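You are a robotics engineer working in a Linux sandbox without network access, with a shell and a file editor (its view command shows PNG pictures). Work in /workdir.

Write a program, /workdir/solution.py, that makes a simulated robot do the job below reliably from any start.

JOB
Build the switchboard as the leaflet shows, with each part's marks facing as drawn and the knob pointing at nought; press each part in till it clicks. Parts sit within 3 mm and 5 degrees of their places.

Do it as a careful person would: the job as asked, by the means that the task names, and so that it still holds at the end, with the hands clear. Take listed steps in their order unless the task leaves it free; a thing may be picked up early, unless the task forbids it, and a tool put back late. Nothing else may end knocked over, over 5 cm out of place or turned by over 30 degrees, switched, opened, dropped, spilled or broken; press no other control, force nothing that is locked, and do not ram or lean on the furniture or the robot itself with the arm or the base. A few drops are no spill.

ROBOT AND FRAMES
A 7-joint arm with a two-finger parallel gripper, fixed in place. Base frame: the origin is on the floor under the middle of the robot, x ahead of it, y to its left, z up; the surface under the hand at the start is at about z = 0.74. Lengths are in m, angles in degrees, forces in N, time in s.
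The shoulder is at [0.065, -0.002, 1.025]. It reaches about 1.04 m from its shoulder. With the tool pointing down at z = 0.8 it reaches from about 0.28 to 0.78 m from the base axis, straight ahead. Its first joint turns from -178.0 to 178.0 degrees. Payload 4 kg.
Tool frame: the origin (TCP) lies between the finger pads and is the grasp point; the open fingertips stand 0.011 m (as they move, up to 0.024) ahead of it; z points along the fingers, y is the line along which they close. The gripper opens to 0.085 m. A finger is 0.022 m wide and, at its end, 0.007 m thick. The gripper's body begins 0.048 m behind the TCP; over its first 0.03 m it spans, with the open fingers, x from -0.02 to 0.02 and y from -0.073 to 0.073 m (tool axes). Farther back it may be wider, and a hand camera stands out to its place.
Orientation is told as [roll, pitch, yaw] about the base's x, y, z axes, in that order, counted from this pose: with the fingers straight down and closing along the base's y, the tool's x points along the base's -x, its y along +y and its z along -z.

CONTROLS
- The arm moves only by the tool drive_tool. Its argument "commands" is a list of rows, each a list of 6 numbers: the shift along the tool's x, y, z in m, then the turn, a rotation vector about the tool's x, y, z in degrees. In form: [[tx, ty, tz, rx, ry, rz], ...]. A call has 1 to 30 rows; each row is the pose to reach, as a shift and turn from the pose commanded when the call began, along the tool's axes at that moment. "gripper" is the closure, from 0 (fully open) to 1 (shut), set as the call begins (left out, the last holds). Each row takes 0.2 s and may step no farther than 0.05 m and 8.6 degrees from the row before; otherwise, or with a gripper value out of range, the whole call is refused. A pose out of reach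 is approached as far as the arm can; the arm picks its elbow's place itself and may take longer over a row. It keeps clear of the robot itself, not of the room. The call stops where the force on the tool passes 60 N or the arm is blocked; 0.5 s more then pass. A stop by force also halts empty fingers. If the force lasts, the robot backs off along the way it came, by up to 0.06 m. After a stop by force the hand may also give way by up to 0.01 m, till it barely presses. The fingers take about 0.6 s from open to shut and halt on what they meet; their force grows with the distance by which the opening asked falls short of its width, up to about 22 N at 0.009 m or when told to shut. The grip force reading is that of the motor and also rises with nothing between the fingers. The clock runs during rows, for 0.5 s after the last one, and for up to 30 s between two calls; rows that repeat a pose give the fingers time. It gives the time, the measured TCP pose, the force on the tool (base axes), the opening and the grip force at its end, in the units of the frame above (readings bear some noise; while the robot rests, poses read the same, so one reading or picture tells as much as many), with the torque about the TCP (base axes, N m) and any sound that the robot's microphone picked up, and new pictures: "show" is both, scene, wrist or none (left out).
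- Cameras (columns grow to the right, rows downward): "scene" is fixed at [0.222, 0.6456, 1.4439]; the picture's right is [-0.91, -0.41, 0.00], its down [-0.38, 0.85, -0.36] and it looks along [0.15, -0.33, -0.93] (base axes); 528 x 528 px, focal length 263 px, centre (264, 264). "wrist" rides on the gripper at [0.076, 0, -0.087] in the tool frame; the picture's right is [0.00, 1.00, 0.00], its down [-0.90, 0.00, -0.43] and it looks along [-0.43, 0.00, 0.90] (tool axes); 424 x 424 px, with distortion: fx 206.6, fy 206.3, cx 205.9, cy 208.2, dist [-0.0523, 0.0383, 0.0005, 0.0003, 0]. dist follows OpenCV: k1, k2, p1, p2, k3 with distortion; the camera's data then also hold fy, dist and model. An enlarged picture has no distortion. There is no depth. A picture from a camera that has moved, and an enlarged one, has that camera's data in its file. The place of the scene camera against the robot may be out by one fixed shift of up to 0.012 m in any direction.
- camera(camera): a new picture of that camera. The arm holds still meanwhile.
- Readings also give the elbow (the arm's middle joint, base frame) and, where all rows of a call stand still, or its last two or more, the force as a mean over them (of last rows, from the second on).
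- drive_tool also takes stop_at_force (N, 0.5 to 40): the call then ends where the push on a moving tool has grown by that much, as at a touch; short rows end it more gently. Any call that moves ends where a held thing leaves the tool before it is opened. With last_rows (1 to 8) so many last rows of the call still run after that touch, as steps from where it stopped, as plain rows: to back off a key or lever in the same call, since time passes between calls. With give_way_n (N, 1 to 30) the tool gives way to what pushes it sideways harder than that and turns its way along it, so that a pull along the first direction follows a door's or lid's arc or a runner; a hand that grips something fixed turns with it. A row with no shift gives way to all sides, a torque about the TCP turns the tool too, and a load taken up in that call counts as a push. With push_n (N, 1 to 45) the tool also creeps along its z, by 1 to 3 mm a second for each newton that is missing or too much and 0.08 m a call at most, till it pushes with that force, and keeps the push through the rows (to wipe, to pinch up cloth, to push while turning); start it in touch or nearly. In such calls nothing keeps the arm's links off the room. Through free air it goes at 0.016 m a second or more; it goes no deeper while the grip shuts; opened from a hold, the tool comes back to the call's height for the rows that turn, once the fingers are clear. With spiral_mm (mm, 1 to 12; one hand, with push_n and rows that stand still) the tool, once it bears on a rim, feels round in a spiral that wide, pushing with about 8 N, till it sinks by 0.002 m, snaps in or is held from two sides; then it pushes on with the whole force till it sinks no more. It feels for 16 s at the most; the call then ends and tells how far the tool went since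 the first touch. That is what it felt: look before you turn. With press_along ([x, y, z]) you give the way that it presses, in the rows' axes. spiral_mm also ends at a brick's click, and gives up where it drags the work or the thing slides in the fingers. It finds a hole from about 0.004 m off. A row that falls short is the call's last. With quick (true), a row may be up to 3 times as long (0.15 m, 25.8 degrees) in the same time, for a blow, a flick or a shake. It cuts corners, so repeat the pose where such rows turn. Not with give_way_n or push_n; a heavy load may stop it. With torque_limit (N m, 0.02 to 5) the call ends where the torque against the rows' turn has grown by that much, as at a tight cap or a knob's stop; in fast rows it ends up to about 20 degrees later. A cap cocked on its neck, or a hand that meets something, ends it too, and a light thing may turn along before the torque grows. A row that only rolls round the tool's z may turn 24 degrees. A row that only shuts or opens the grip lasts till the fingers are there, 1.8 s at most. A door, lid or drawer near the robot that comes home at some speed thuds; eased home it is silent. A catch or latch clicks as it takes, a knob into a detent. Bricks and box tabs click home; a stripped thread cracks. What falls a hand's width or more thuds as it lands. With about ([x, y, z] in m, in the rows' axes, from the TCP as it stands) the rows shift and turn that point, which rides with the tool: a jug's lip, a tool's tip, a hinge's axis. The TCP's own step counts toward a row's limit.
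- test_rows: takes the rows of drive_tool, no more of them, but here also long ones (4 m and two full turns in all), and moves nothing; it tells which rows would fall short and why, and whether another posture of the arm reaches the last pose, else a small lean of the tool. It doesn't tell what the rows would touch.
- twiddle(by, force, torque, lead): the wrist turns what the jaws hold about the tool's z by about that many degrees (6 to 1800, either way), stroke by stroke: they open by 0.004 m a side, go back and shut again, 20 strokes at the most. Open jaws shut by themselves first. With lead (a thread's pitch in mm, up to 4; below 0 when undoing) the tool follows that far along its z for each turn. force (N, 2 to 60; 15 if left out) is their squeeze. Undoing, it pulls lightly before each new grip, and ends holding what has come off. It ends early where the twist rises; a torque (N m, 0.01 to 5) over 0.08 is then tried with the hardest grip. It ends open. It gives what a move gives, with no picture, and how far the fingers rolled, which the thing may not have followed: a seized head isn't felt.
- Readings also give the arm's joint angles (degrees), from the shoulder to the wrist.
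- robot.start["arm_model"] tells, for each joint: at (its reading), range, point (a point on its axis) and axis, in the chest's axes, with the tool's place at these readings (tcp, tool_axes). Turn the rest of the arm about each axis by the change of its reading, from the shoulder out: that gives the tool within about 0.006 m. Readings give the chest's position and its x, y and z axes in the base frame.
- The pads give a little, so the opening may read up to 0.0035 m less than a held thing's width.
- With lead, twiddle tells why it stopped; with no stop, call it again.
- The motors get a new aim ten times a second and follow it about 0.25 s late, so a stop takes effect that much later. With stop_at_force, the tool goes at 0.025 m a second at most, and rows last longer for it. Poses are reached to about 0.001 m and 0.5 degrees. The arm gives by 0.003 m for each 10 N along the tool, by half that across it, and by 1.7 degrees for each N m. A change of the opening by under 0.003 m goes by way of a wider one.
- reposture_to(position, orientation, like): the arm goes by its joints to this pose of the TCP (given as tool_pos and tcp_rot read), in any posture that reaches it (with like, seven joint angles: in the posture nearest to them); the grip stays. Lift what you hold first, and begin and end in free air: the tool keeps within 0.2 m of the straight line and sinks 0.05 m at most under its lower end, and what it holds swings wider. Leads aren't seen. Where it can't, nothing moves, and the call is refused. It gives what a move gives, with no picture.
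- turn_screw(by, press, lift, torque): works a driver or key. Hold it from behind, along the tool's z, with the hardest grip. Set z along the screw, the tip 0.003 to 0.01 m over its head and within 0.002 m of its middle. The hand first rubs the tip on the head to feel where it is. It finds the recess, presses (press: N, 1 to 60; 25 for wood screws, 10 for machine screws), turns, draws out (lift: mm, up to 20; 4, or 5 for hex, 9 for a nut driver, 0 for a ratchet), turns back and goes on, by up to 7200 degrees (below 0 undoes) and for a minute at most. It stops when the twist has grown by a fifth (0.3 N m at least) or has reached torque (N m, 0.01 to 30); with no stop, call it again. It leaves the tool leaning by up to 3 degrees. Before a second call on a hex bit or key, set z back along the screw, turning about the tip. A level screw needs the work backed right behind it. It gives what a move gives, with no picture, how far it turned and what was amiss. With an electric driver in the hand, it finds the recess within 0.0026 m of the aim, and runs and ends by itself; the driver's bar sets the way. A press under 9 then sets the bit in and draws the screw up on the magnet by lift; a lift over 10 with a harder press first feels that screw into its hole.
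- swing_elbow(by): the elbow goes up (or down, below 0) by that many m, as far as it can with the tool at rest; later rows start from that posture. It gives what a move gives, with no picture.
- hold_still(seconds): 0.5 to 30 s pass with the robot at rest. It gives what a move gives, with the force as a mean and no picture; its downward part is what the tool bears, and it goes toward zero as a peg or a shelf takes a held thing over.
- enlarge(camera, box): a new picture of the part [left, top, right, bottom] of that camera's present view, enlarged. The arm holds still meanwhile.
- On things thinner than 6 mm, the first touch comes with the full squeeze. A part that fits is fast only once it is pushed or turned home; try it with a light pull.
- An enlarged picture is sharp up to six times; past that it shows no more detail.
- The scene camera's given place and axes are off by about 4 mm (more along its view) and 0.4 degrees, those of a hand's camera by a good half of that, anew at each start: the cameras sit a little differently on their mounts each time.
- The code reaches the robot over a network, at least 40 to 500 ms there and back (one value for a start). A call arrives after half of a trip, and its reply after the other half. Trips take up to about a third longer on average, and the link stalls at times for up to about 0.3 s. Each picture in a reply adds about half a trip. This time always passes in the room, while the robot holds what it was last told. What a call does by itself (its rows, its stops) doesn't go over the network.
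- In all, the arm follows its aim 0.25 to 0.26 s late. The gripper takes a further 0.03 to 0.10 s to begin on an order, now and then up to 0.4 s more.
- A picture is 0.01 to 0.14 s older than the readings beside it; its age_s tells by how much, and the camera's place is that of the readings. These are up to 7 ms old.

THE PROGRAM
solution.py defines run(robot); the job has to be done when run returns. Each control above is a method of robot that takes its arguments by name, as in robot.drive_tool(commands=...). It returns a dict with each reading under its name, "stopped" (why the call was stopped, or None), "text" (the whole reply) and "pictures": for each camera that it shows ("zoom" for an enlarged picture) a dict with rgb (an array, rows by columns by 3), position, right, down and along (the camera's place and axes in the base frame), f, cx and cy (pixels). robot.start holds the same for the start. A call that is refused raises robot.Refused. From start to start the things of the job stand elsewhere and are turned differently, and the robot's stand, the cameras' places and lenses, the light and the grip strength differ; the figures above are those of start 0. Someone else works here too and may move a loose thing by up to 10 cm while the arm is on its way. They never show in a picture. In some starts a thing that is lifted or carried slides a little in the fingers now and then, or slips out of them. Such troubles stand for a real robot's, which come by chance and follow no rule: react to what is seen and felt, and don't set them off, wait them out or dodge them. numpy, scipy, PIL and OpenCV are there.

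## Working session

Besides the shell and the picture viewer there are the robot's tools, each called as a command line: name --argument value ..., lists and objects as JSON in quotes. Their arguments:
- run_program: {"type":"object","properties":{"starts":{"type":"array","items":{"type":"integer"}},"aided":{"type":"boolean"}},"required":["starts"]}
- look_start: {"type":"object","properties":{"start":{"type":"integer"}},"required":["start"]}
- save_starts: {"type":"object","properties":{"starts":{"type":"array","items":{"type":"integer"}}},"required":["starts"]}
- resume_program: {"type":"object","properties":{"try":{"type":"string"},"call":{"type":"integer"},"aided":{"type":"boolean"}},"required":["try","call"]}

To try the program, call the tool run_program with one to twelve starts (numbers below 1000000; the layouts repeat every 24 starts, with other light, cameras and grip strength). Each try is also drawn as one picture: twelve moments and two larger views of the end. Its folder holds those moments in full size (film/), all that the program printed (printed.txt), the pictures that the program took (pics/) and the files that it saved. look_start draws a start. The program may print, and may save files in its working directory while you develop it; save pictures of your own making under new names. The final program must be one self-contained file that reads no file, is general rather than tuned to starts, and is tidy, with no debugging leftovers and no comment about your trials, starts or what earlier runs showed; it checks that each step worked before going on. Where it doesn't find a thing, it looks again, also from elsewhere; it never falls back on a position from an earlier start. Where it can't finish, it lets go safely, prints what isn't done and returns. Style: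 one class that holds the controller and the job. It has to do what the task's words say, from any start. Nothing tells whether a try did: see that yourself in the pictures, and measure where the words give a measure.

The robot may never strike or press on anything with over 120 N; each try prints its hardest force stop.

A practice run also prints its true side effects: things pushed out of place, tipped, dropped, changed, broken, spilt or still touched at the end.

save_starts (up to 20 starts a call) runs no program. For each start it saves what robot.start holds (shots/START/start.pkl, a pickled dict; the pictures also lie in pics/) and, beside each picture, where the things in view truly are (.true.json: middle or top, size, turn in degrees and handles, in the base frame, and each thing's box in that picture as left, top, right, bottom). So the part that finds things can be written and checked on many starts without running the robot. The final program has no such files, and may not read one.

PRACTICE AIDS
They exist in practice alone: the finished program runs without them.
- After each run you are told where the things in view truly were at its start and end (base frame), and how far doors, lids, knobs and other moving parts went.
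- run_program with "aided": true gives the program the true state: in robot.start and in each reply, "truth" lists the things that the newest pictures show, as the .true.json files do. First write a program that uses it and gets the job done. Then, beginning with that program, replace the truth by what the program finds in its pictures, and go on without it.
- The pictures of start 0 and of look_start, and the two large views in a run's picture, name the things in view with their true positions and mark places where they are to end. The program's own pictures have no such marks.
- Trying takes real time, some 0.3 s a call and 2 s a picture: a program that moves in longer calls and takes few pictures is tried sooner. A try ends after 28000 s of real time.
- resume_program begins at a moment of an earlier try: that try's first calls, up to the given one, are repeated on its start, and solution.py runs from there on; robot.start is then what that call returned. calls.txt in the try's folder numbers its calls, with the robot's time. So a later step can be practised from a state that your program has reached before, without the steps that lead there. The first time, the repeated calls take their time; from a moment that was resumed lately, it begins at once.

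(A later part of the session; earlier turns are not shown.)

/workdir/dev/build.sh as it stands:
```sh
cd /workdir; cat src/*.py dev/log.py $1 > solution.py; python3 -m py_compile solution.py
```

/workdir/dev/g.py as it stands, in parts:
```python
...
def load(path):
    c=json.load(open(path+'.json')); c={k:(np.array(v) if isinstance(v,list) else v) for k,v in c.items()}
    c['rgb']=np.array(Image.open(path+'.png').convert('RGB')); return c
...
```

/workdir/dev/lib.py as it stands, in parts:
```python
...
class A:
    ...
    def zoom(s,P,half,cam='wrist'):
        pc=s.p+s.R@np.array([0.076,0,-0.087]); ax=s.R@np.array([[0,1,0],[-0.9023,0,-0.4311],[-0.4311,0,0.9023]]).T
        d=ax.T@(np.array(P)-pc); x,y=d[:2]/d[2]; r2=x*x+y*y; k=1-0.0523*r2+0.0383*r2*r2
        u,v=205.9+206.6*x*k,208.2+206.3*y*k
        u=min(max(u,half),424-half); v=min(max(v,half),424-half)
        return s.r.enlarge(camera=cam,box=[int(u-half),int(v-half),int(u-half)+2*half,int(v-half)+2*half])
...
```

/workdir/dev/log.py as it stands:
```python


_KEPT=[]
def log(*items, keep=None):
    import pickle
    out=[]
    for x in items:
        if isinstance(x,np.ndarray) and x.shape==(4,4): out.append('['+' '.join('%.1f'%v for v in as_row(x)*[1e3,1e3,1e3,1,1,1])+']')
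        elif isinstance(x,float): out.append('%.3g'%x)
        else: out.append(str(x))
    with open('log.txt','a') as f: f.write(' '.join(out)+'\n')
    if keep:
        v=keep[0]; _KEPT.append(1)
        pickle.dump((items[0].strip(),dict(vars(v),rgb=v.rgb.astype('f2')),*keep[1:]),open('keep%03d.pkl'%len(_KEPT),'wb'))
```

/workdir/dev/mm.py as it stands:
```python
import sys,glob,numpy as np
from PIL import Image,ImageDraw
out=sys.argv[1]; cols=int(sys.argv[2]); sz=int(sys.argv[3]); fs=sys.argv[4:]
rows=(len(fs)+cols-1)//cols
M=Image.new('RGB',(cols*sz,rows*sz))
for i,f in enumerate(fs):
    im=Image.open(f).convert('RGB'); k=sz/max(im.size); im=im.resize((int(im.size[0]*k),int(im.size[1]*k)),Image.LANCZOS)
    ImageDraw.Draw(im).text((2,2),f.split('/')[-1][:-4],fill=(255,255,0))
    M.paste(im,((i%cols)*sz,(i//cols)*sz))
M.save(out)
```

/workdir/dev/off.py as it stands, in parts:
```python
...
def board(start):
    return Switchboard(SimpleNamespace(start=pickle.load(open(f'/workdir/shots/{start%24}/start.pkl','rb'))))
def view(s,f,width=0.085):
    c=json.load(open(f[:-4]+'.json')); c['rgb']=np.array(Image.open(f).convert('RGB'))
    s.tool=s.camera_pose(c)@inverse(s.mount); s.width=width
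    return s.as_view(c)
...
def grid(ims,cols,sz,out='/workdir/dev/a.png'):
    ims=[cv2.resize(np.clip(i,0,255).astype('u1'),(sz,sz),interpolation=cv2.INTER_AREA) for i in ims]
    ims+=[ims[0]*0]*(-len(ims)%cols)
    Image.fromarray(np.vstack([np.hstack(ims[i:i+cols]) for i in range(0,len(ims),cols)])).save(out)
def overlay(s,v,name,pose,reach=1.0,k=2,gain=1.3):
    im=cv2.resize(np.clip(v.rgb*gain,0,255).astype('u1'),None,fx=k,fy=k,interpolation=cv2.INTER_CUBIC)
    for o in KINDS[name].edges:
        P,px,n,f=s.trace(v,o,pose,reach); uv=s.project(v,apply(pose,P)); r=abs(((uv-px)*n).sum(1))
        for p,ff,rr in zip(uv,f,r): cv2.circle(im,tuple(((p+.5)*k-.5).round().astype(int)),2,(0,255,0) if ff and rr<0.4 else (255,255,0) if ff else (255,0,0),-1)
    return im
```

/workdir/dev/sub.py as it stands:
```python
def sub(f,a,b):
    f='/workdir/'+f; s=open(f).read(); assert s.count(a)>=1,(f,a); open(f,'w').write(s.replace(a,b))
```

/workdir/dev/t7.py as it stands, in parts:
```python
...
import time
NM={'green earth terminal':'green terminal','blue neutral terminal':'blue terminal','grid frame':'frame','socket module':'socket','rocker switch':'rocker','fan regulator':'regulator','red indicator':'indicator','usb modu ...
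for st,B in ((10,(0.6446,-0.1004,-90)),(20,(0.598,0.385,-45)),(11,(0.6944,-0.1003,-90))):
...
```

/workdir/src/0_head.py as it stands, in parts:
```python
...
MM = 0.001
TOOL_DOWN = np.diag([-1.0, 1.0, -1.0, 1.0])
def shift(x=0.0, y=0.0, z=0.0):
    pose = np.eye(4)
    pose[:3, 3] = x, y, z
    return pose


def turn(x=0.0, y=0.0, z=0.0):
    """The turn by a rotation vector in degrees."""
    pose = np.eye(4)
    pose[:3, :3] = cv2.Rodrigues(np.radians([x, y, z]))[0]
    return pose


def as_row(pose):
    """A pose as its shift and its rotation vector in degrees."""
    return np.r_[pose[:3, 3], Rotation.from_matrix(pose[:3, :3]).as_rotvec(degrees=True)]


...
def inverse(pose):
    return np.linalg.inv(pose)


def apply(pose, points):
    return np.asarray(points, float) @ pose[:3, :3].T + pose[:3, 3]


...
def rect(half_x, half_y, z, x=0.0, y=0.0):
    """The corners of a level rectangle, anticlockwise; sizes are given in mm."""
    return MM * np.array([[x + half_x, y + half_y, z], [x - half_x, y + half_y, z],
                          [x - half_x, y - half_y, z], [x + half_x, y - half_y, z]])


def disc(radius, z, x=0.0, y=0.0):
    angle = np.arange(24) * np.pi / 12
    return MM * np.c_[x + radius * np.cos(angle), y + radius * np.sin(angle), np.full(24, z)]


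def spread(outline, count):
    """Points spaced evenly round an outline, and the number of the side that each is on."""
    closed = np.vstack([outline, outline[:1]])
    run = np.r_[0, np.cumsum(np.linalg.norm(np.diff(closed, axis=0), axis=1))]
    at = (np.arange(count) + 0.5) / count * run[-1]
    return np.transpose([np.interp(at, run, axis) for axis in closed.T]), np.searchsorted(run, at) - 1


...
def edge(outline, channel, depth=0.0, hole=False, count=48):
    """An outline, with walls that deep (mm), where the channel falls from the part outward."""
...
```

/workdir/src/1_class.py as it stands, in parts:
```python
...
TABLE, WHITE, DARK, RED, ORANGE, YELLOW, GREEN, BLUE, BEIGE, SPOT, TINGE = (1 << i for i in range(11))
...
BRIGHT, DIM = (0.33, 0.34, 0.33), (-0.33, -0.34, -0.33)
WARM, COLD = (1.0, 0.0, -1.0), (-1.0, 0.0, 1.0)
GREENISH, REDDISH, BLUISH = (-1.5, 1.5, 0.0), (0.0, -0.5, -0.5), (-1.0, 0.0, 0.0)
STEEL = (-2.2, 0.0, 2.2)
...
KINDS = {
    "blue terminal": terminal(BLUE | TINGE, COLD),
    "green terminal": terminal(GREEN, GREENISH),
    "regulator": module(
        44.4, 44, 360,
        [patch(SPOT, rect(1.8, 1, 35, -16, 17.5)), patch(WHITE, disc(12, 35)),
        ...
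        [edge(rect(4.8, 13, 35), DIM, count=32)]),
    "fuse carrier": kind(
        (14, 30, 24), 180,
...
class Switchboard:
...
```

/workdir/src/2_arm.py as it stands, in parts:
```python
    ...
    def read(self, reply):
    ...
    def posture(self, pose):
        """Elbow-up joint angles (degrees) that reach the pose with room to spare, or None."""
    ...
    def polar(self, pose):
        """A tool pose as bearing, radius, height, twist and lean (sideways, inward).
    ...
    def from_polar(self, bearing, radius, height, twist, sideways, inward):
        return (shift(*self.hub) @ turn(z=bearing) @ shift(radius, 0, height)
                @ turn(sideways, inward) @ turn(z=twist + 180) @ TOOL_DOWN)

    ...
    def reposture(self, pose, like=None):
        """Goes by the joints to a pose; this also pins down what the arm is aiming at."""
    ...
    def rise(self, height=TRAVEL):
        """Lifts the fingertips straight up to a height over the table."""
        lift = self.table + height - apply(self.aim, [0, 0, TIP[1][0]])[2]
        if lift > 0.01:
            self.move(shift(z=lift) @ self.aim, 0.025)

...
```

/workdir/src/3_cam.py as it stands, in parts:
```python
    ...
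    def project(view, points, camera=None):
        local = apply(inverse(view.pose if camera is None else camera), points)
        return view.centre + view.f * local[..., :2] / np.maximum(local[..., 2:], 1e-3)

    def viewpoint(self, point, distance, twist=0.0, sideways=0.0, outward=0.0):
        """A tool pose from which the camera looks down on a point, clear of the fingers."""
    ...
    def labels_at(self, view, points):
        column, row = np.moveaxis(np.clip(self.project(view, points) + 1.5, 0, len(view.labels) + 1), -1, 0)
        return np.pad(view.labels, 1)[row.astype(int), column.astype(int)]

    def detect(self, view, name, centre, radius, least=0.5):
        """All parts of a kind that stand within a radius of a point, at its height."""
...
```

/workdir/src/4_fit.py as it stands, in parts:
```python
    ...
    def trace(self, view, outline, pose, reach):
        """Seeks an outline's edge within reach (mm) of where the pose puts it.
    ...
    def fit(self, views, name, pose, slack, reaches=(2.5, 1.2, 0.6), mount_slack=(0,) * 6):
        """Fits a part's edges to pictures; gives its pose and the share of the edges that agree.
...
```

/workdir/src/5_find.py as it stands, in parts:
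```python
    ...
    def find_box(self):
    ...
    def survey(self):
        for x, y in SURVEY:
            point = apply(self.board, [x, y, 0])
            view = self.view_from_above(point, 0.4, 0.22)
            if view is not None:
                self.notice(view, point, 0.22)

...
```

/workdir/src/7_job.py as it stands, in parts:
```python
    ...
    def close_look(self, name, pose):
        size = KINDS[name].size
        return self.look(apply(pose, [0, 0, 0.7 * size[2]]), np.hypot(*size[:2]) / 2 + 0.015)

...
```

```bash
cd /workdir && cat >> dev/off.py <<'E'
def kept(d):
    out=[]
    for f in sorted(glob.glob(d+'/keep*.pkl')):
        tag,v,name,pose=pickle.load(open(f,'rb'))[:4]; v=SimpleNamespace(**v); v.rgb=v.rgb.astype('f4'); out.append((tag,v,name,pose))
    return out
def kfit(s,v,name,pose,slack,reaches=(2.5,1.2,0.6)):
    s.mount_error=inverse(v.told)@v.pose; return s.fit([v],name,pose,slack,reaches)
def mm(T): return np.round(as_row(T)*[1e3,1e3,1e3,1,1,1],2)
E
python3 - <<'E'
exec(open('dev/off.py').read())
s=board(10); d='runs/017_start10'; fs=sorted(glob.glob(d+'/pics/*zoom.png')); view(s,fs[0])
V=[view(s,f) for f in fs[1:7]]
B0=shift(0.6446,-0.1004,0.74)@turn(z=-90)
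for sel in ((0,1,2,3,4,5),(0,1,2,3),(0,1,2,4,5),(1,2,3,4,5)):
  for zs in (0,0.002):
    s.mount_error=np.eye(4)
    B,q=s.fit([V[i] for i in sel],'box',B0,(0.01,0.01,zs,0,0,3),(8,4,2.5,1,0.6),(3*MM,3*MM,3*MM,.4,.4,.4)); print(sel,mm(B),mm(s.mount_error),round(q,2))
s.mount_error=np.eye(4)
B,q=s.fit(V,'box',B0,(0.01,0.01,.002,0,0,3),(8,4,2.5,1,0.6),(3*MM,3*MM,3*MM,.4,.4,.4))
ims=[overlay(s,v,'box',B) for v in V]
K=kept(d); ims+=[overlay(s,K[0][1],K[0][2],K[0][3],gain=2)]
t=K[0][1]; ims+=[np.dstack([128+2*(t.rgb@np.array(c,'f4'))]*3) for c in (COLD,)]
grid(ims,4,450)
E
```

```text
(0, 1, 2, 3, 4, 5) [ 644.75 -100.31  740.      0.      0.    -89.83] [-0.82 -1.57  2.43  0.06  0.   -0.09] 0.89
(0, 1, 2, 3, 4, 5) [ 644.75 -100.32  739.65    0.      0.    -89.92] [-0.64 -1.81  2.78  0.04 -0.05 -0.01] 0.89
(0, 1, 2, 3) [ 645.61 -100.51  740.      0.      0.    -89.73] [-0.5  -2.41  2.11  0.05 -0.01 -0.2 ] 0.94
(0, 1, 2, 3) [ 645.2  -100.38  739.77    0.      0.    -89.75] [-0.62 -2.12  2.49  0.05 -0.   -0.18] 0.94
(0, 1, 2, 4, 5) [ 644.74 -100.36  740.      0.      0.    -89.85] [-0.75 -1.69  2.48  0.04 -0.02 -0.08] 0.88
(0, 1, 2, 4, 5) [ 644.75 -100.36  739.49   -0.     -0.    -90.  ] [-0.35 -1.9   2.96  0.04 -0.13  0.06] 0.88
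(1, 2, 3, 4, 5) [ 644.76 -100.3   740.     -0.     -0.    -90.05] [-0.53 -1.3   2.4   0.12 -0.09  0.12] 0.87
(1, 2, 3, 4, 5) [ 644.75 -100.3   739.77   -0.     -0.    -90.01] [-0.61 -1.55  2.64  0.09 -0.07  0.09] 0.87
```

View /workdir/dev/a.png

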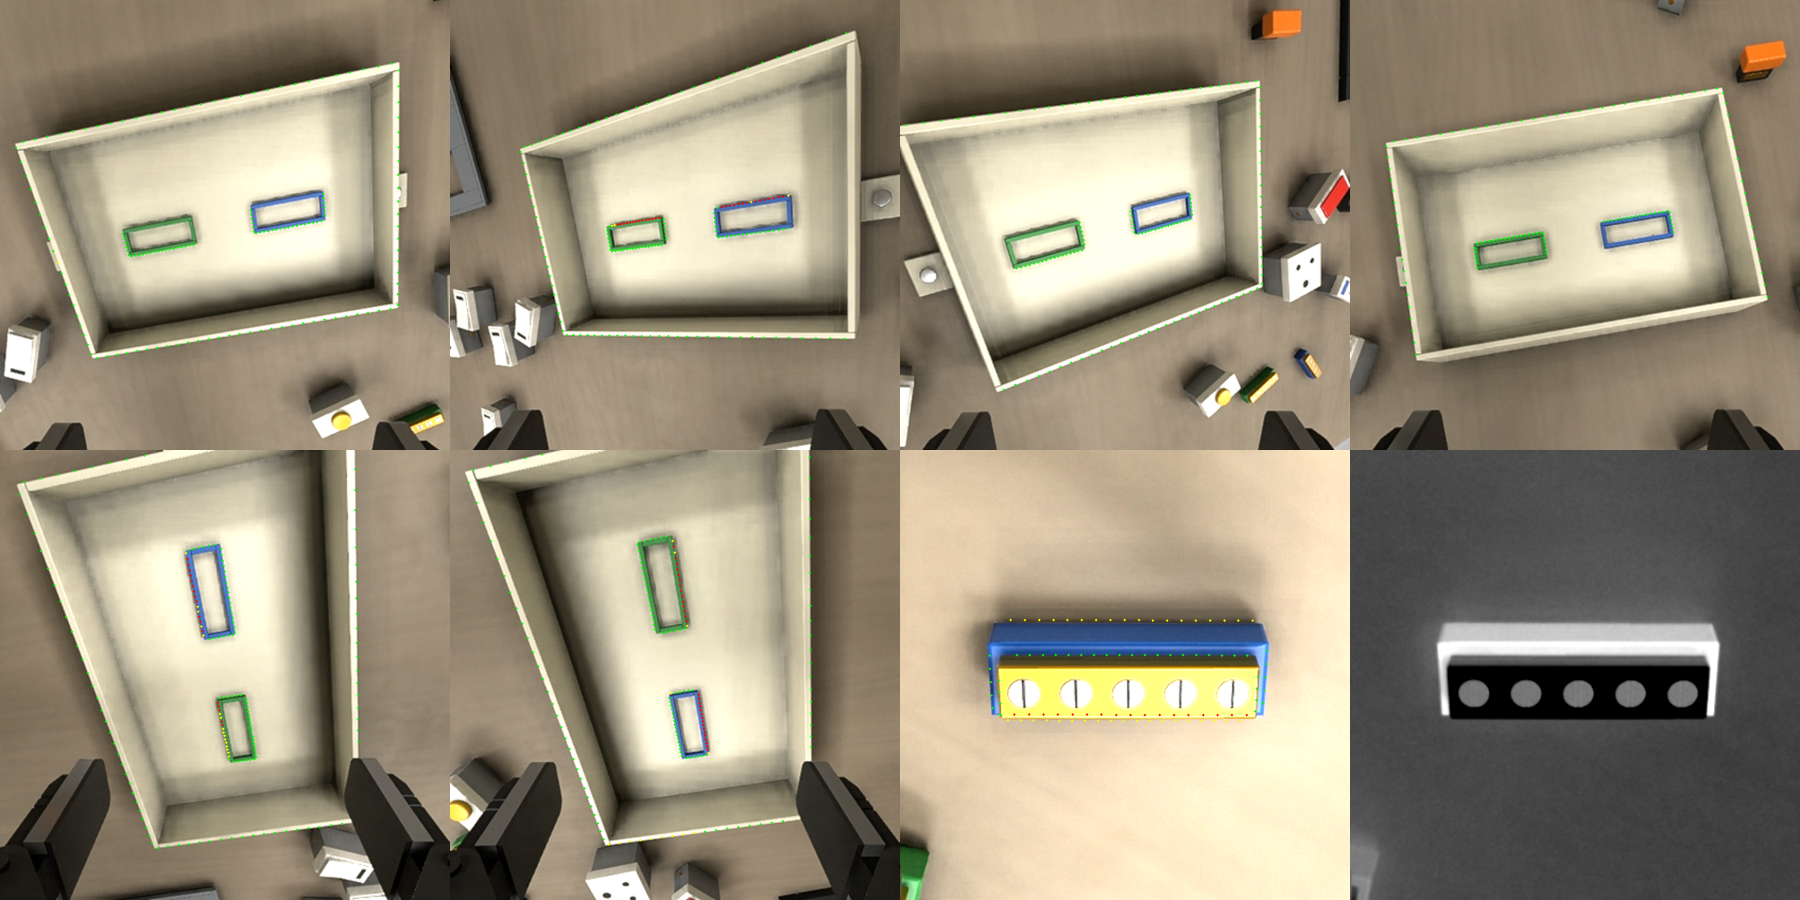

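```bash
cd /workdir && cat > dev/e4.py <<'E'

def run(robot):
    import pickle
    s=Switchboard(robot); s.find_box(); s.survey(); done=set()
    pickle.dump((s.board,s.mount_error,s.loose),open('state.pkl','wb'))
    for p in sorted(s.loose,key=lambda p:-min(p.score,0.45)+0.01*s.polar(p.pose@TOOL_DOWN)[1]):
        if p.name in done: continue
        done.add(p.name); size=KINDS[p.name].size; C=apply(p.pose,[0,0,size[2]*0.7]); big=size[0]>0.1
        Ts=[]
        if big: Ts=[s.viewpoint(C,0.24,tw,sd,o) for tw,sd,o in ((0,0,0),(0,30,0),(0,-30,0),(0,0,45),(90,0,0),(-90,0,0))]
        else:
            for k in range(4):
                for lean in (0,6,12,20):
                    b,r,z,tw,_,_=s.polar(p.pose@turn(z=90*k)@TOOL_DOWN)
                    T=s.from_polar(b,r,s.table+0.08,tw,0,-lean)
                    if s.posture(T) is not None: Ts.append(T); break
            Ts.sort(key=lambda T:s.polar(T)[3]); Ts.append(s.viewpoint(C,0.2))
        for i,T in enumerate(t for t in Ts if t is not None):
            if i==0 or big:
                s.rise()
                if s.posture(shift(z=0.06)@T) is not None and not big: s.reposture(shift(z=0.06)@T)
            s.reposture(T); log('geo',keep=(s.close_look(p.name,p.pose),p.name,p.pose))
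E
sh dev/build.sh dev/e4.py
```

```text
(no output)
```

run_program --starts '[4,11]'

```text
start 4: the program crashed; ended at 43 s after 15 calls; force stops 0; side effects: none; picture: runs/018_start4/film.png
truly, at the start (base frame, m): green earth terminal middle [0.515, -0.117, 0.748], turned 39.0 degrees; blue neutral terminal middle [0.645, 0.221, 0.748], turned 25.0 degrees; grid frame middle [0.895, 0.126, 0.745], turned -173.0 degrees; socket module middle [0.563, 0.16, 0.757], turned 8.0 degrees; rocker switch middle [0.728, 0.051, 0.759], turned 87.0 degrees; rocker switch middle [0.523, -0.017, 0.759], turned -102.0 degrees; fan regulator middle [0.436, -0.099, 0.762], turned -179.0 degrees; rocker switch middle [0.638, 0.058, 0.759], turned -60.0 degrees; rocker switch middle [0.542, 0.063, 0.759], turned 162.0 degrees; fuse module middle [0.607, 0.318, 0.757], turned 34.0 degrees; red indicator middle [0.518, -0.425, 0.759], turned -176.0 degrees; bell push middle [0.789, -0.075, 0.76], turned -56.0 degrees; usb module middle [0.464, -0.298, 0.757], turned -49.0 degrees; usb module middle [0.517, -0.199, 0.757], turned -166.0 degrees; rocker switch middle [0.378, 0.065, 0.759], turned -86.0 degrees; socket module middle [0.621, -0.394, 0.757], turned -98.0 degrees
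truly, at the end (base frame, m): green earth terminal middle [0.515, -0.117, 0.748], turned 39.0 degrees; blue neutral terminal middle [0.645, 0.221, 0.748], turned 25.0 degrees; grid frame middle [0.895, 0.126, 0.745], turned -173.0 degrees; socket module middle [0.563, 0.16, 0.757], turned 8.0 degrees; rocker switch middle [0.728, 0.051, 0.759], turned 87.0 degrees; rocker switch middle [0.523, -0.017, 0.759], turned -102.0 degrees; fan regulator middle [0.436, -0.099, 0.762], turned -179.0 degrees; rocker switch middle [0.638, 0.058, 0.759], turned -60.0 degrees; rocker switch middle [0.542, 0.063, 0.759], turned 162.0 degrees; fuse module middle [0.607, 0.318, 0.757], turned 34.0 degrees; red indicator middle [0.518, -0.425, 0.759], turned -176.0 degrees; bell push middle [0.789, -0.075, 0.76], turned -56.0 degrees; usb module middle [0.464, -0.298, 0.757], turned -49.0 degrees; usb module middle [0.517, -0.199, 0.757], turned -166.0 degrees; rocker switch middle [0.378, 0.065, 0.759], turned -86.0 degrees; socket module middle [0.621, -0.394, 0.757], turned -98.0 degrees
Traceback (most recent call last):
  File "solution.py", line 1013, in run
    s=Switchboard(robot); s.find_box(); s.survey(); done=set()
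                          ~~~~~~~~~~^^
  File "solution.py", line 661, in find_box
    if self.measure_box(pose):
       ~~~~~~~~~~~~~~~~^^^^^^
  File "solution.py", line 668, in measure_box
    views = [self.view_from_above(middle, 0.3, 0.16)]
             ~~~~~~~~~~~~~~~~~~~~^^^^^^^^^^^^^^^^^^^
  File "solution.py", line 653, in view_from_above
    self.travel(pose)
    ~~~~~~~~~~~^^^^^^
  File "solution.py", line 415, in travel
    self.reposture(pose)
    ~~~~~~~~~~~~~~^^^^^^
  File "solution.py", line 399, in reposture
    self.read(self.robot.reposture_to(position=pose[:3, 3].tolist(), orientation=angles.tolist(),
              ~~~~~~~~~~~~~~~~~~~~~~~^^^^^^^^^^^^^^^^^^^^^^^^^^^^^^^^^^^^^^^^^^^^^^^^^^^^^^^^^^^^
Refused: it found no way there; nothing moved

start 11: the program ran to its end; ended at 541 s after 186 calls; force stops 0; side effects: none; picture: runs/018_start11/film.png
truly, at the start (base frame, m): green earth terminal middle [0.499, -0.108, 0.748], turned 67.0 degrees; blue neutral terminal middle [0.556, -0.038, 0.748], turned -38.0 degrees; grid frame middle [0.834, 0.2, 0.745], turned -89.0 degrees; socket module middle [0.507, 0.275, 0.757], turned 147.0 degrees; rocker switch middle [0.714, 0.187, 0.759], turned -84.0 degrees; rocker switch middle [0.643, 0.134, 0.759], turned -90.0 degrees; fan regulator middle [0.685, 0.245, 0.762], turned 101.0 degrees; rocker switch middle [0.711, 0.069, 0.759], turned -109.0 degrees; rocker switch middle [0.588, 0.24, 0.759], turned 154.0 degrees; fuse module middle [0.472, -0.004, 0.757], turned -82.0 degrees; red indicator middle [0.533, -0.526, 0.759], turned 50.0 degrees; bell push middle [0.48, -0.32, 0.76], turned -104.0 degrees; usb module middle [0.831, -0.039, 0.757], turned -20.0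 degrees; usb module middle [0.534, -0.426, 0.757], turned 28.0 degrees; rocker switch middle [0.576, 0.04, 0.759], turned -17.0 degrees; socket module middle [0.532, -0.214, 0.757], turned -85.0 degrees
truly, at the end (base frame, m): green earth terminal middle [0.499, -0.108, 0.748], turned 67.0 degrees; blue neutral terminal middle [0.556, -0.038, 0.748], turned -38.0 degrees; grid frame middle [0.834, 0.2, 0.745], turned -89.0 degrees; socket module middle [0.507, 0.275, 0.757], turned 147.0 degrees; rocker switch middle [0.714, 0.187, 0.759], turned -84.0 degrees; rocker switch middle [0.643, 0.134, 0.759], turned -90.0 degrees; fan regulator middle [0.685, 0.245, 0.762], turned 101.0 degrees; rocker switch middle [0.711, 0.069, 0.759], turned -109.0 degrees; rocker switch middle [0.588, 0.24, 0.759], turned 154.0 degrees; fuse module middle [0.472, -0.004, 0.757], turned -82.0 degrees; red indicator middle [0.533, -0.526, 0.759], turned 50.0 degrees; bell push middle [0.48, -0.32, 0.76], turned -104.0 degrees; usb module middle [0.831, -0.039, 0.757], turned -20.0 degrees; usb module middle [0.534, -0.426, 0.757], turned 28.0 degrees; rocker switch middle [0.576, 0.04, 0.759], turned -17.0 degrees; socket module middle [0.543, -0.16, 0.757], turned -95.0 degrees
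```

```bash
cd /workdir; cat runs/018_start4/calls.txt | tr '\n' ';'; python3 dev/mm.py dev/a.png 8 220 runs/018_start4/pics/*zoom.png; sed -n '40,75p' runs/018_start11/calls.txt | tr '\n' ';'
```

```text
1 7.7 s reposture_to;2 8.1 s enlarge;3 12.2 s reposture_to;4 12.5 s enlarge;5 15.5 s reposture_to;6 15.8 s enlarge;7 20.5 s reposture_to;8 20.8 s enlarge;9 25.4 s reposture_to;10 25.7 s enlarge;11 31.4 s reposture_to;12 31.8 s enlarge;13 42.0 s reposture_to;14 42.3 s enlarge;40 129.6 s reposture_to;41 129.9 s enlarge;42 135.6 s reposture_to;43 135.9 s enlarge;44 141.5 s reposture_to;45 141.8 s enlarge;46 147.8 s reposture_to;47 148.1 s enlarge;48 149.2 s drive_tool;49 155.1 s reposture_to;50 156.5 s reposture_to;51 156.8 s enlarge;52 162.6 s reposture_to;53 162.8 s enlarge;54 168.4 s reposture_to;55 168.7 s enlarge;56 173.8 s reposture_to;57 174.1 s enlarge;58 175.4 s drive_tool;59 182.6 s reposture_to;60 184.0 s reposture_to;61 184.3 s enlarge;62 190.0 s reposture_to;63 190.3 s enlarge;64 195.9 s reposture_to;65 196.3 s enlarge;66 202.0 s reposture_to;67 202.3 s enlarge;68 210.8 s reposture_to;69 211.1 s enlarge;70 212.6 s drive_tool;71 219.2 s reposture_to;72 220.6 s reposture_to;73 220.8 s enlarge;74 226.4 s reposture_to;75 226.7 s enlarge;
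```

View /workdir/dev/a.png

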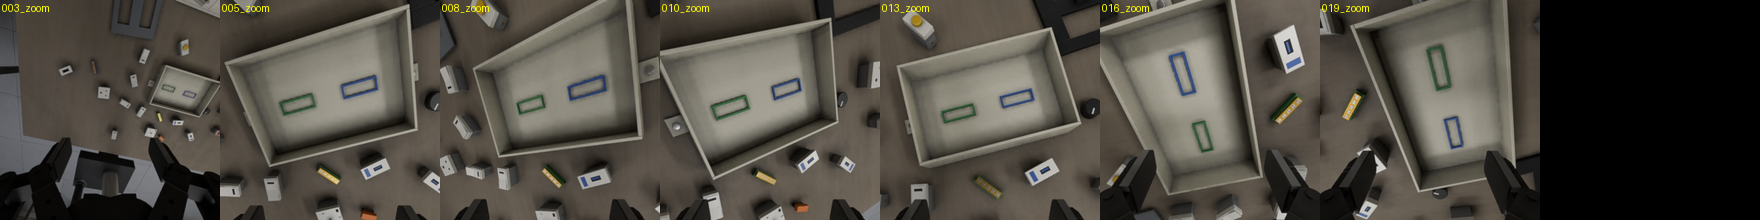

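```bash
cd /workdir && cat > dev/t8.py <<'E'
exec(open('dev/off.py').read())
def cal(st,d,show=False):
    s=board(st); fs=sorted(glob.glob(d+'/pics/*zoom.png')); v=view(s,fs[0]); P=apply(shift(*s.hub,0.74)@turn(z=15),[0.56,0,0])
    h=s.detect(v,'box',P,0.5,0.25); V=[view(s,f) for f in fs[1:7]]
    B,q0=s.fit(V[:1],'box',h[0][1],(0.01,0.01,0.01,0,0,3),(15,8,4,2)); 
    if show: print([round(x[0],2) for x in h],mm(h[0][1]),mm(B),round(q0,2))
    B,q=s.fit(V,'box',shift(z=0.74-B[2,3])@B,(0.01,0.01,.002,0,0,3),(8,4,2.5,1,0.6),(3*MM,3*MM,3*MM,.4,.4,.4))
    print(st,mm(B),mm(s.mount_error),round(q,2)); return s,B,V
if __name__=='__main__':
  for st,d in ((4,'runs/018_start4'),(11,'runs/018_start11'),(10,'runs/017_start10')):
    s,B,V=cal(st,d,True)
    seats=[s.labels_at(V[0],apply(B,spread(rect(26,9,7,x),40)[0])) for x in (-50,50)]; print([[np.count_nonzero(a&c) for a in seats] for c in (GREEN,BLUE)])
E
python3 dev/t8.py
```

```text
[0.51, 0.43, 0.27] [ 620.82 -147.69  740.      0.      0.     89.77] [ 626.08 -148.36  735.68    0.      0.     90.03] 0.41
4 [ 627.43 -150.15  739.63    0.      0.     90.45] [ 0.01 -1.96 -5.14  0.3   0.22 -0.43] 0.36
[[np.int64(0), np.int64(15)], [np.int64(16), np.int64(0)]]
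[0.98, 0.32, 0.26] [ 697.49 -100.64  740.      0.      0.     90.07] [ 697.46 -101.76  741.31    0.      0.     90.01] 0.99
11 [ 694.46 -100.28  740.02    0.      0.     89.97] [ 0.03  3.83  3.03  0.29 -0.17 -0.03] 0.91
[[np.int64(0), np.int64(40)], [np.int64(40), np.int64(0)]]
[0.98, 0.38] [ 644.15 -102.59  740.      0.      0.     90.22] [ 643.99 -101.28  742.95    0.      0.     90.09] 0.99
10 [ 644.75 -100.32  739.65    0.      0.     90.08] [-0.64 -1.81  2.78  0.04 -0.05 -0.01] 0.89
[[np.int64(0), np.int64(40)], [np.int64(40), np.int64(0)]]
```

```bash
cd /workdir && cat > dev/geo.py <<'E'
exec(open('dev/off.py').read())
K=[k for d in sys.argv[1].split(',') for k in [x+(d,) for x in kept('runs/'+d)] if k[0]=='geo']
s=board(11)
def flange(p): return edge(rect(p[0],p[1],35),BRIGHT,p[2],count=64)
def term(ch): return ([24,7,10,9,21.7,4.8,16,6],lambda p:[edge(rect(p[0],p[1],p[2]),ch,p[3]),edge(rect(p[4],p[5],p[6]),WARM,p[7])])
M={'blue terminal':term(COLD),'green terminal':term(GREENISH),
'regulator':([22.2,22.3,9.6,3.5,2.5,35,-16,17.5],lambda p:[flange(p),edge(rect(*p[3:8]),DIM,count=24)]),
'socket':([22.2,22.3,9.6,35,3.9,11.4,2.7,9.5,-9],lambda p:[flange(p),edge(disc(p[4],p[3],0,p[5]),DIM,count=12),edge(disc(p[6],p[3],p[7],p[8]),DIM,count=12),edge(disc(p[6],p[3],-p[7],p[8]),DIM,count=12)]),
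'rocker':([11,22.3,9.6,6,2,36.5,14.4],lambda p:[flange(p),edge(rect(p[3],p[4],p[5],0,p[6]),DIM,count=32)]),
'usb':([11,22.3,9.6,8,3.5,35,-14.5,3.5,7.5,35,4.5],lambda p:[flange(p),edge(rect(p[3],p[4],p[5],0,p[6]),BLUISH,count=24),edge(rect(p[7],p[8],p[9],0,p[10]),DIM,count=24)]),
'bell push':([11,22.3,9.6,8.6,40,5],lambda p:[flange(p),edge(disc(p[3],p[4]),WARM,p[5],count=32)]),
'indicator':([11,22.3,9.6,8.8,18.5,37.5,2.5],lambda p:[flange(p),edge(rect(*p[3:6]),REDDISH,p[6])]),
'fuse module':([11,22.3,9.6,4.8,13,35],lambda p:[flange(p),edge(rect(*p[3:6]),DIM,count=32)]),
'fuse carrier':([7,15,24,10],lambda p:[edge(rect(*p[:3]),WARM,p[3])]),
'knob':([15,16,16,1,5,16,8.5],lambda p:[edge(disc(p[0],p[1]),DIM,p[2]),edge(rect(p[3],p[4],p[5],0,p[6]),BRIGHT,count=32)]),
'frame':([118,76,10,4,89.5,20.5,10,37.5],lambda p:[edge(rect(*p[:3]),STEEL,p[3],count=96),*(edge(rect(p[4],p[5],p[2],0,y),STEEL,p[6],hole=True) for y in (-p[7],p[7]))]),
'cover':([123,81.5,7,7,91,23.2,7,37.5],lambda p:[edge(rect(*p[:3]),COLD,p[3],count=96),*(edge(rect(p[4],p[5],p[2],0,y),COLD,p[6],hole=True) for y in (-p[7],p[7]))])}
def solve(name,V,pose,p0,model):
    p0=np.array(p0,float); x=np.r_[0,0,0,p0]
    P=lambda x: pose@shift(x[0]*MM,x[1]*MM)@turn(z=x[2])
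    for reach in (3,1.5,1,0.8):
        E=model(x[3:]); obs=[]
        J=[[ (lambda a,b:None)(0,0) for _ in p0] for _ in E]
        def pts(e): return np.r_[e.points,e.points-[0,0,e.depth]]
        base=[pts(e) for e in E]; D=[]
        for j in range(len(p0)):
            q=x[3:].copy(); q[j]+=1e-4; D.append([(pts(e)-b)/1e-4 if len(pts(e))==len(b) else b*0 for e,b in zip(model(q),base)])
        for v in V:
            for i,e in enumerate(E):
                pt,px,n,f=s.trace(v,e,P(x),reach)
                if f.sum(): 
                    idx=np.linalg.norm(pt[f][:,None]-base[i],axis=2).argmin(1); obs.append((v,pt[f],np.array([d[i][idx] for d in D]),px[f],n[f],len(f),i))
        x0=x.copy()
        def res(x,split=False):
            r=[((s.project(v,apply(P(x),pt+np.tensordot(x[3:]-x0[3:],d,1)))-px)*n).sum(1) for v,pt,d,px,n,_,_ in obs]
            return r if split else np.r_[np.concatenate(r),0.2*(x[3:]-p0)]
        x=least_squares(res,x,loss='cauchy',f_scale=0.2*reach).x
    r=res(x,True)
    print(name,len(V),np.round(x[3:],2).tolist(),'inl',[round(sum((abs(a)<0.3).sum() for a,o in zip(r,obs) if o[6]==i)/max(1,sum(o[5] for o in obs if o[6]==i)),2) for i in range(len(E))])
    KINDS[name].edges=model(x[3:]); return P(x)
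ims=[]
for name,(p0,model) in M.items():
  for d in sys.argv[1].split(','):
    k=[x for x in K if x[2]==name and x[4]==d]
    if not k: continue
    pose=solve(name,[x[1] for x in k],k[0][3],p0,model)
    ims+=[overlay(s,x[1],name,pose,k=1,gain=1.1) for x in k[:2]]
grid(ims[:24],6,318)
E
python3 dev/geo.py 018_start11
```

```text
blue terminal 5 [23.4, 7.14, 7.88, 4.76, 22.3, 4.95, 15.89, 4.14] inl [np.float64(0.59), np.float64(0.77)]
green terminal 4 [23.99, 7.01, 11.32, 8.19, 21.76, 4.77, 16.37, 4.96] inl [np.float64(0.75), np.float64(0.88)]
regulator 4 [22.2, 22.39, 8.4, 3.46, 2.46, 35.74, -15.4, 17.39] inl [np.float64(0.85), np.float64(0.75)]Traceback (most recent call last):
  File "/workdir/dev/geo.py", line 46, in <module>
    pose=solve(name,[x[1] for x in k],k[0][3],p0,model)
  File "/workdir/dev/geo.py", line 37, in solve
    x=least_squares(res,x,loss='cauchy',f_scale=0.2*reach).x
      ~~~~~~~~~~~~~^^^^^^^^^^^^^^^^^^^^^^^^^^^^^^^^^^^^^^^
    return func(*args, **kwargs)
    vector_fun = VectorFunction(
        fun_wrapped,
    ...<6 lines>...
        workers=workers
    )
    self._update_fun()
    ~~~~~~~~~~~~~~~~^^
    self.f = self.fun_wrapped(xp_copy(self.x))
             ~~~~~~~~~~~~~~~~^^^^^^^^^^^^^^^^^
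    return np.atleast_1d(self.fun(x))
                         ~~~~~~~~^^^
    return self.f(x, *self.args, **self.kwargs)
           ~~~~~~^^^^^^^^^^^^^^^^^^^^^^^^^^^^^^
  File "/workdir/dev/geo.py", line 36, in res
    return r if split else np.r_[np.concatenate(r),0.2*(x[3:]-p0)]
                                 ~~~~~~~~~~~~~~^^^
ValueError: need at least one array to concatenate
```

View /workdir/dev/a.png

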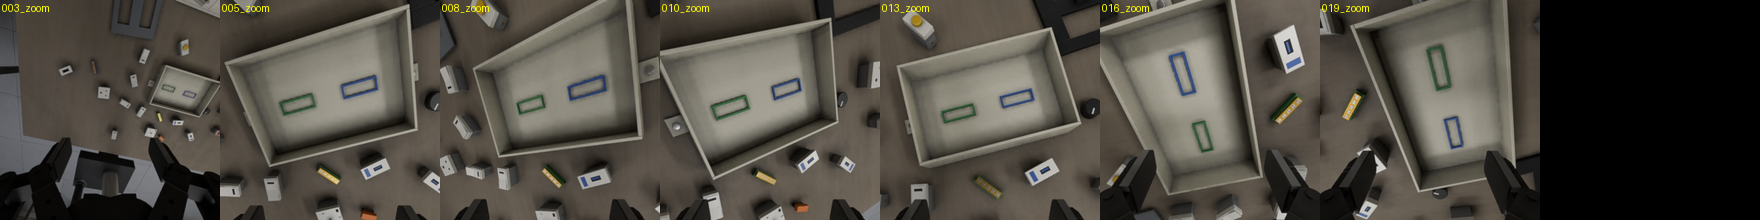

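```bash
cd /workdir && python3 - <<'E'
exec(open('dev/sub.py').read())
sub('dev/geo.py',"    pose=solve(name,[x[1] for x in k],k[0][3],p0,model)","    try: pose=solve(name,[x[1] for x in k],k[0][3],p0,model)\n    except ValueError: continue")
sub('dev/geo.py',"'inl',[round(sum(","'inl',[round(float(sum(")
sub('dev/geo.py',"if o[6]==i)),2) for i","if o[6]==i))),2) for i")
E
python3 dev/geo.py 018_start11
```

```text
blue terminal 5 [23.4, 7.14, 7.88, 4.76, 22.3, 4.95, 15.89, 4.14] inl [0.59, 0.77]
green terminal 4 [23.99, 7.01, 11.32, 8.19, 21.76, 4.77, 16.37, 4.96] inl [0.75, 0.88]
regulator 4 [22.2, 22.39, 8.4, 3.46, 2.46, 35.74, -15.4, 17.39] inl [0.85, 0.75]
rocker 5 [10.92, 22.3, 8.63, 6.03, 2.02, 36.34, 14.07] inl [0.83, 0.83]
usb 5 [10.95, 22.41, 8.2, 8.0, 3.5, 35.6, -14.51, 3.47, 7.47, 35.51, 4.5] inl [0.99, 1.0, 0.98]
bell push 5 [11.02, 22.41, 7.94, 8.34, 39.4, 4.08] inl [0.94, 0.95]
indicator 4 [10.92, 22.39, 8.43, 8.44, 17.94, 37.1, 2.5] inl [0.98, 1.0]
fuse module 4 [11.02, 22.49, 7.73, 4.97, 13.0, 35.84] inl [0.79, 0.8]
fuse carrier 4 [6.88, 14.63, 25.29, 10.19] inl [0.81]
knob 4 [14.52, 15.47, 16.62, 0.99, 5.0, 17.29, 8.5] inl [0.9, 0.99]
frame 6 [118.37, 76.42, 9.36, 4.0, 89.22, 20.07, 9.02, 37.61] inl [0.87, 0.61, 0.64]
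cover 6 [122.63, 81.06, 7.53, 7.0, 90.62, 23.3, 4.87, 37.62] inl [0.9, 0.59, 0.65]
```

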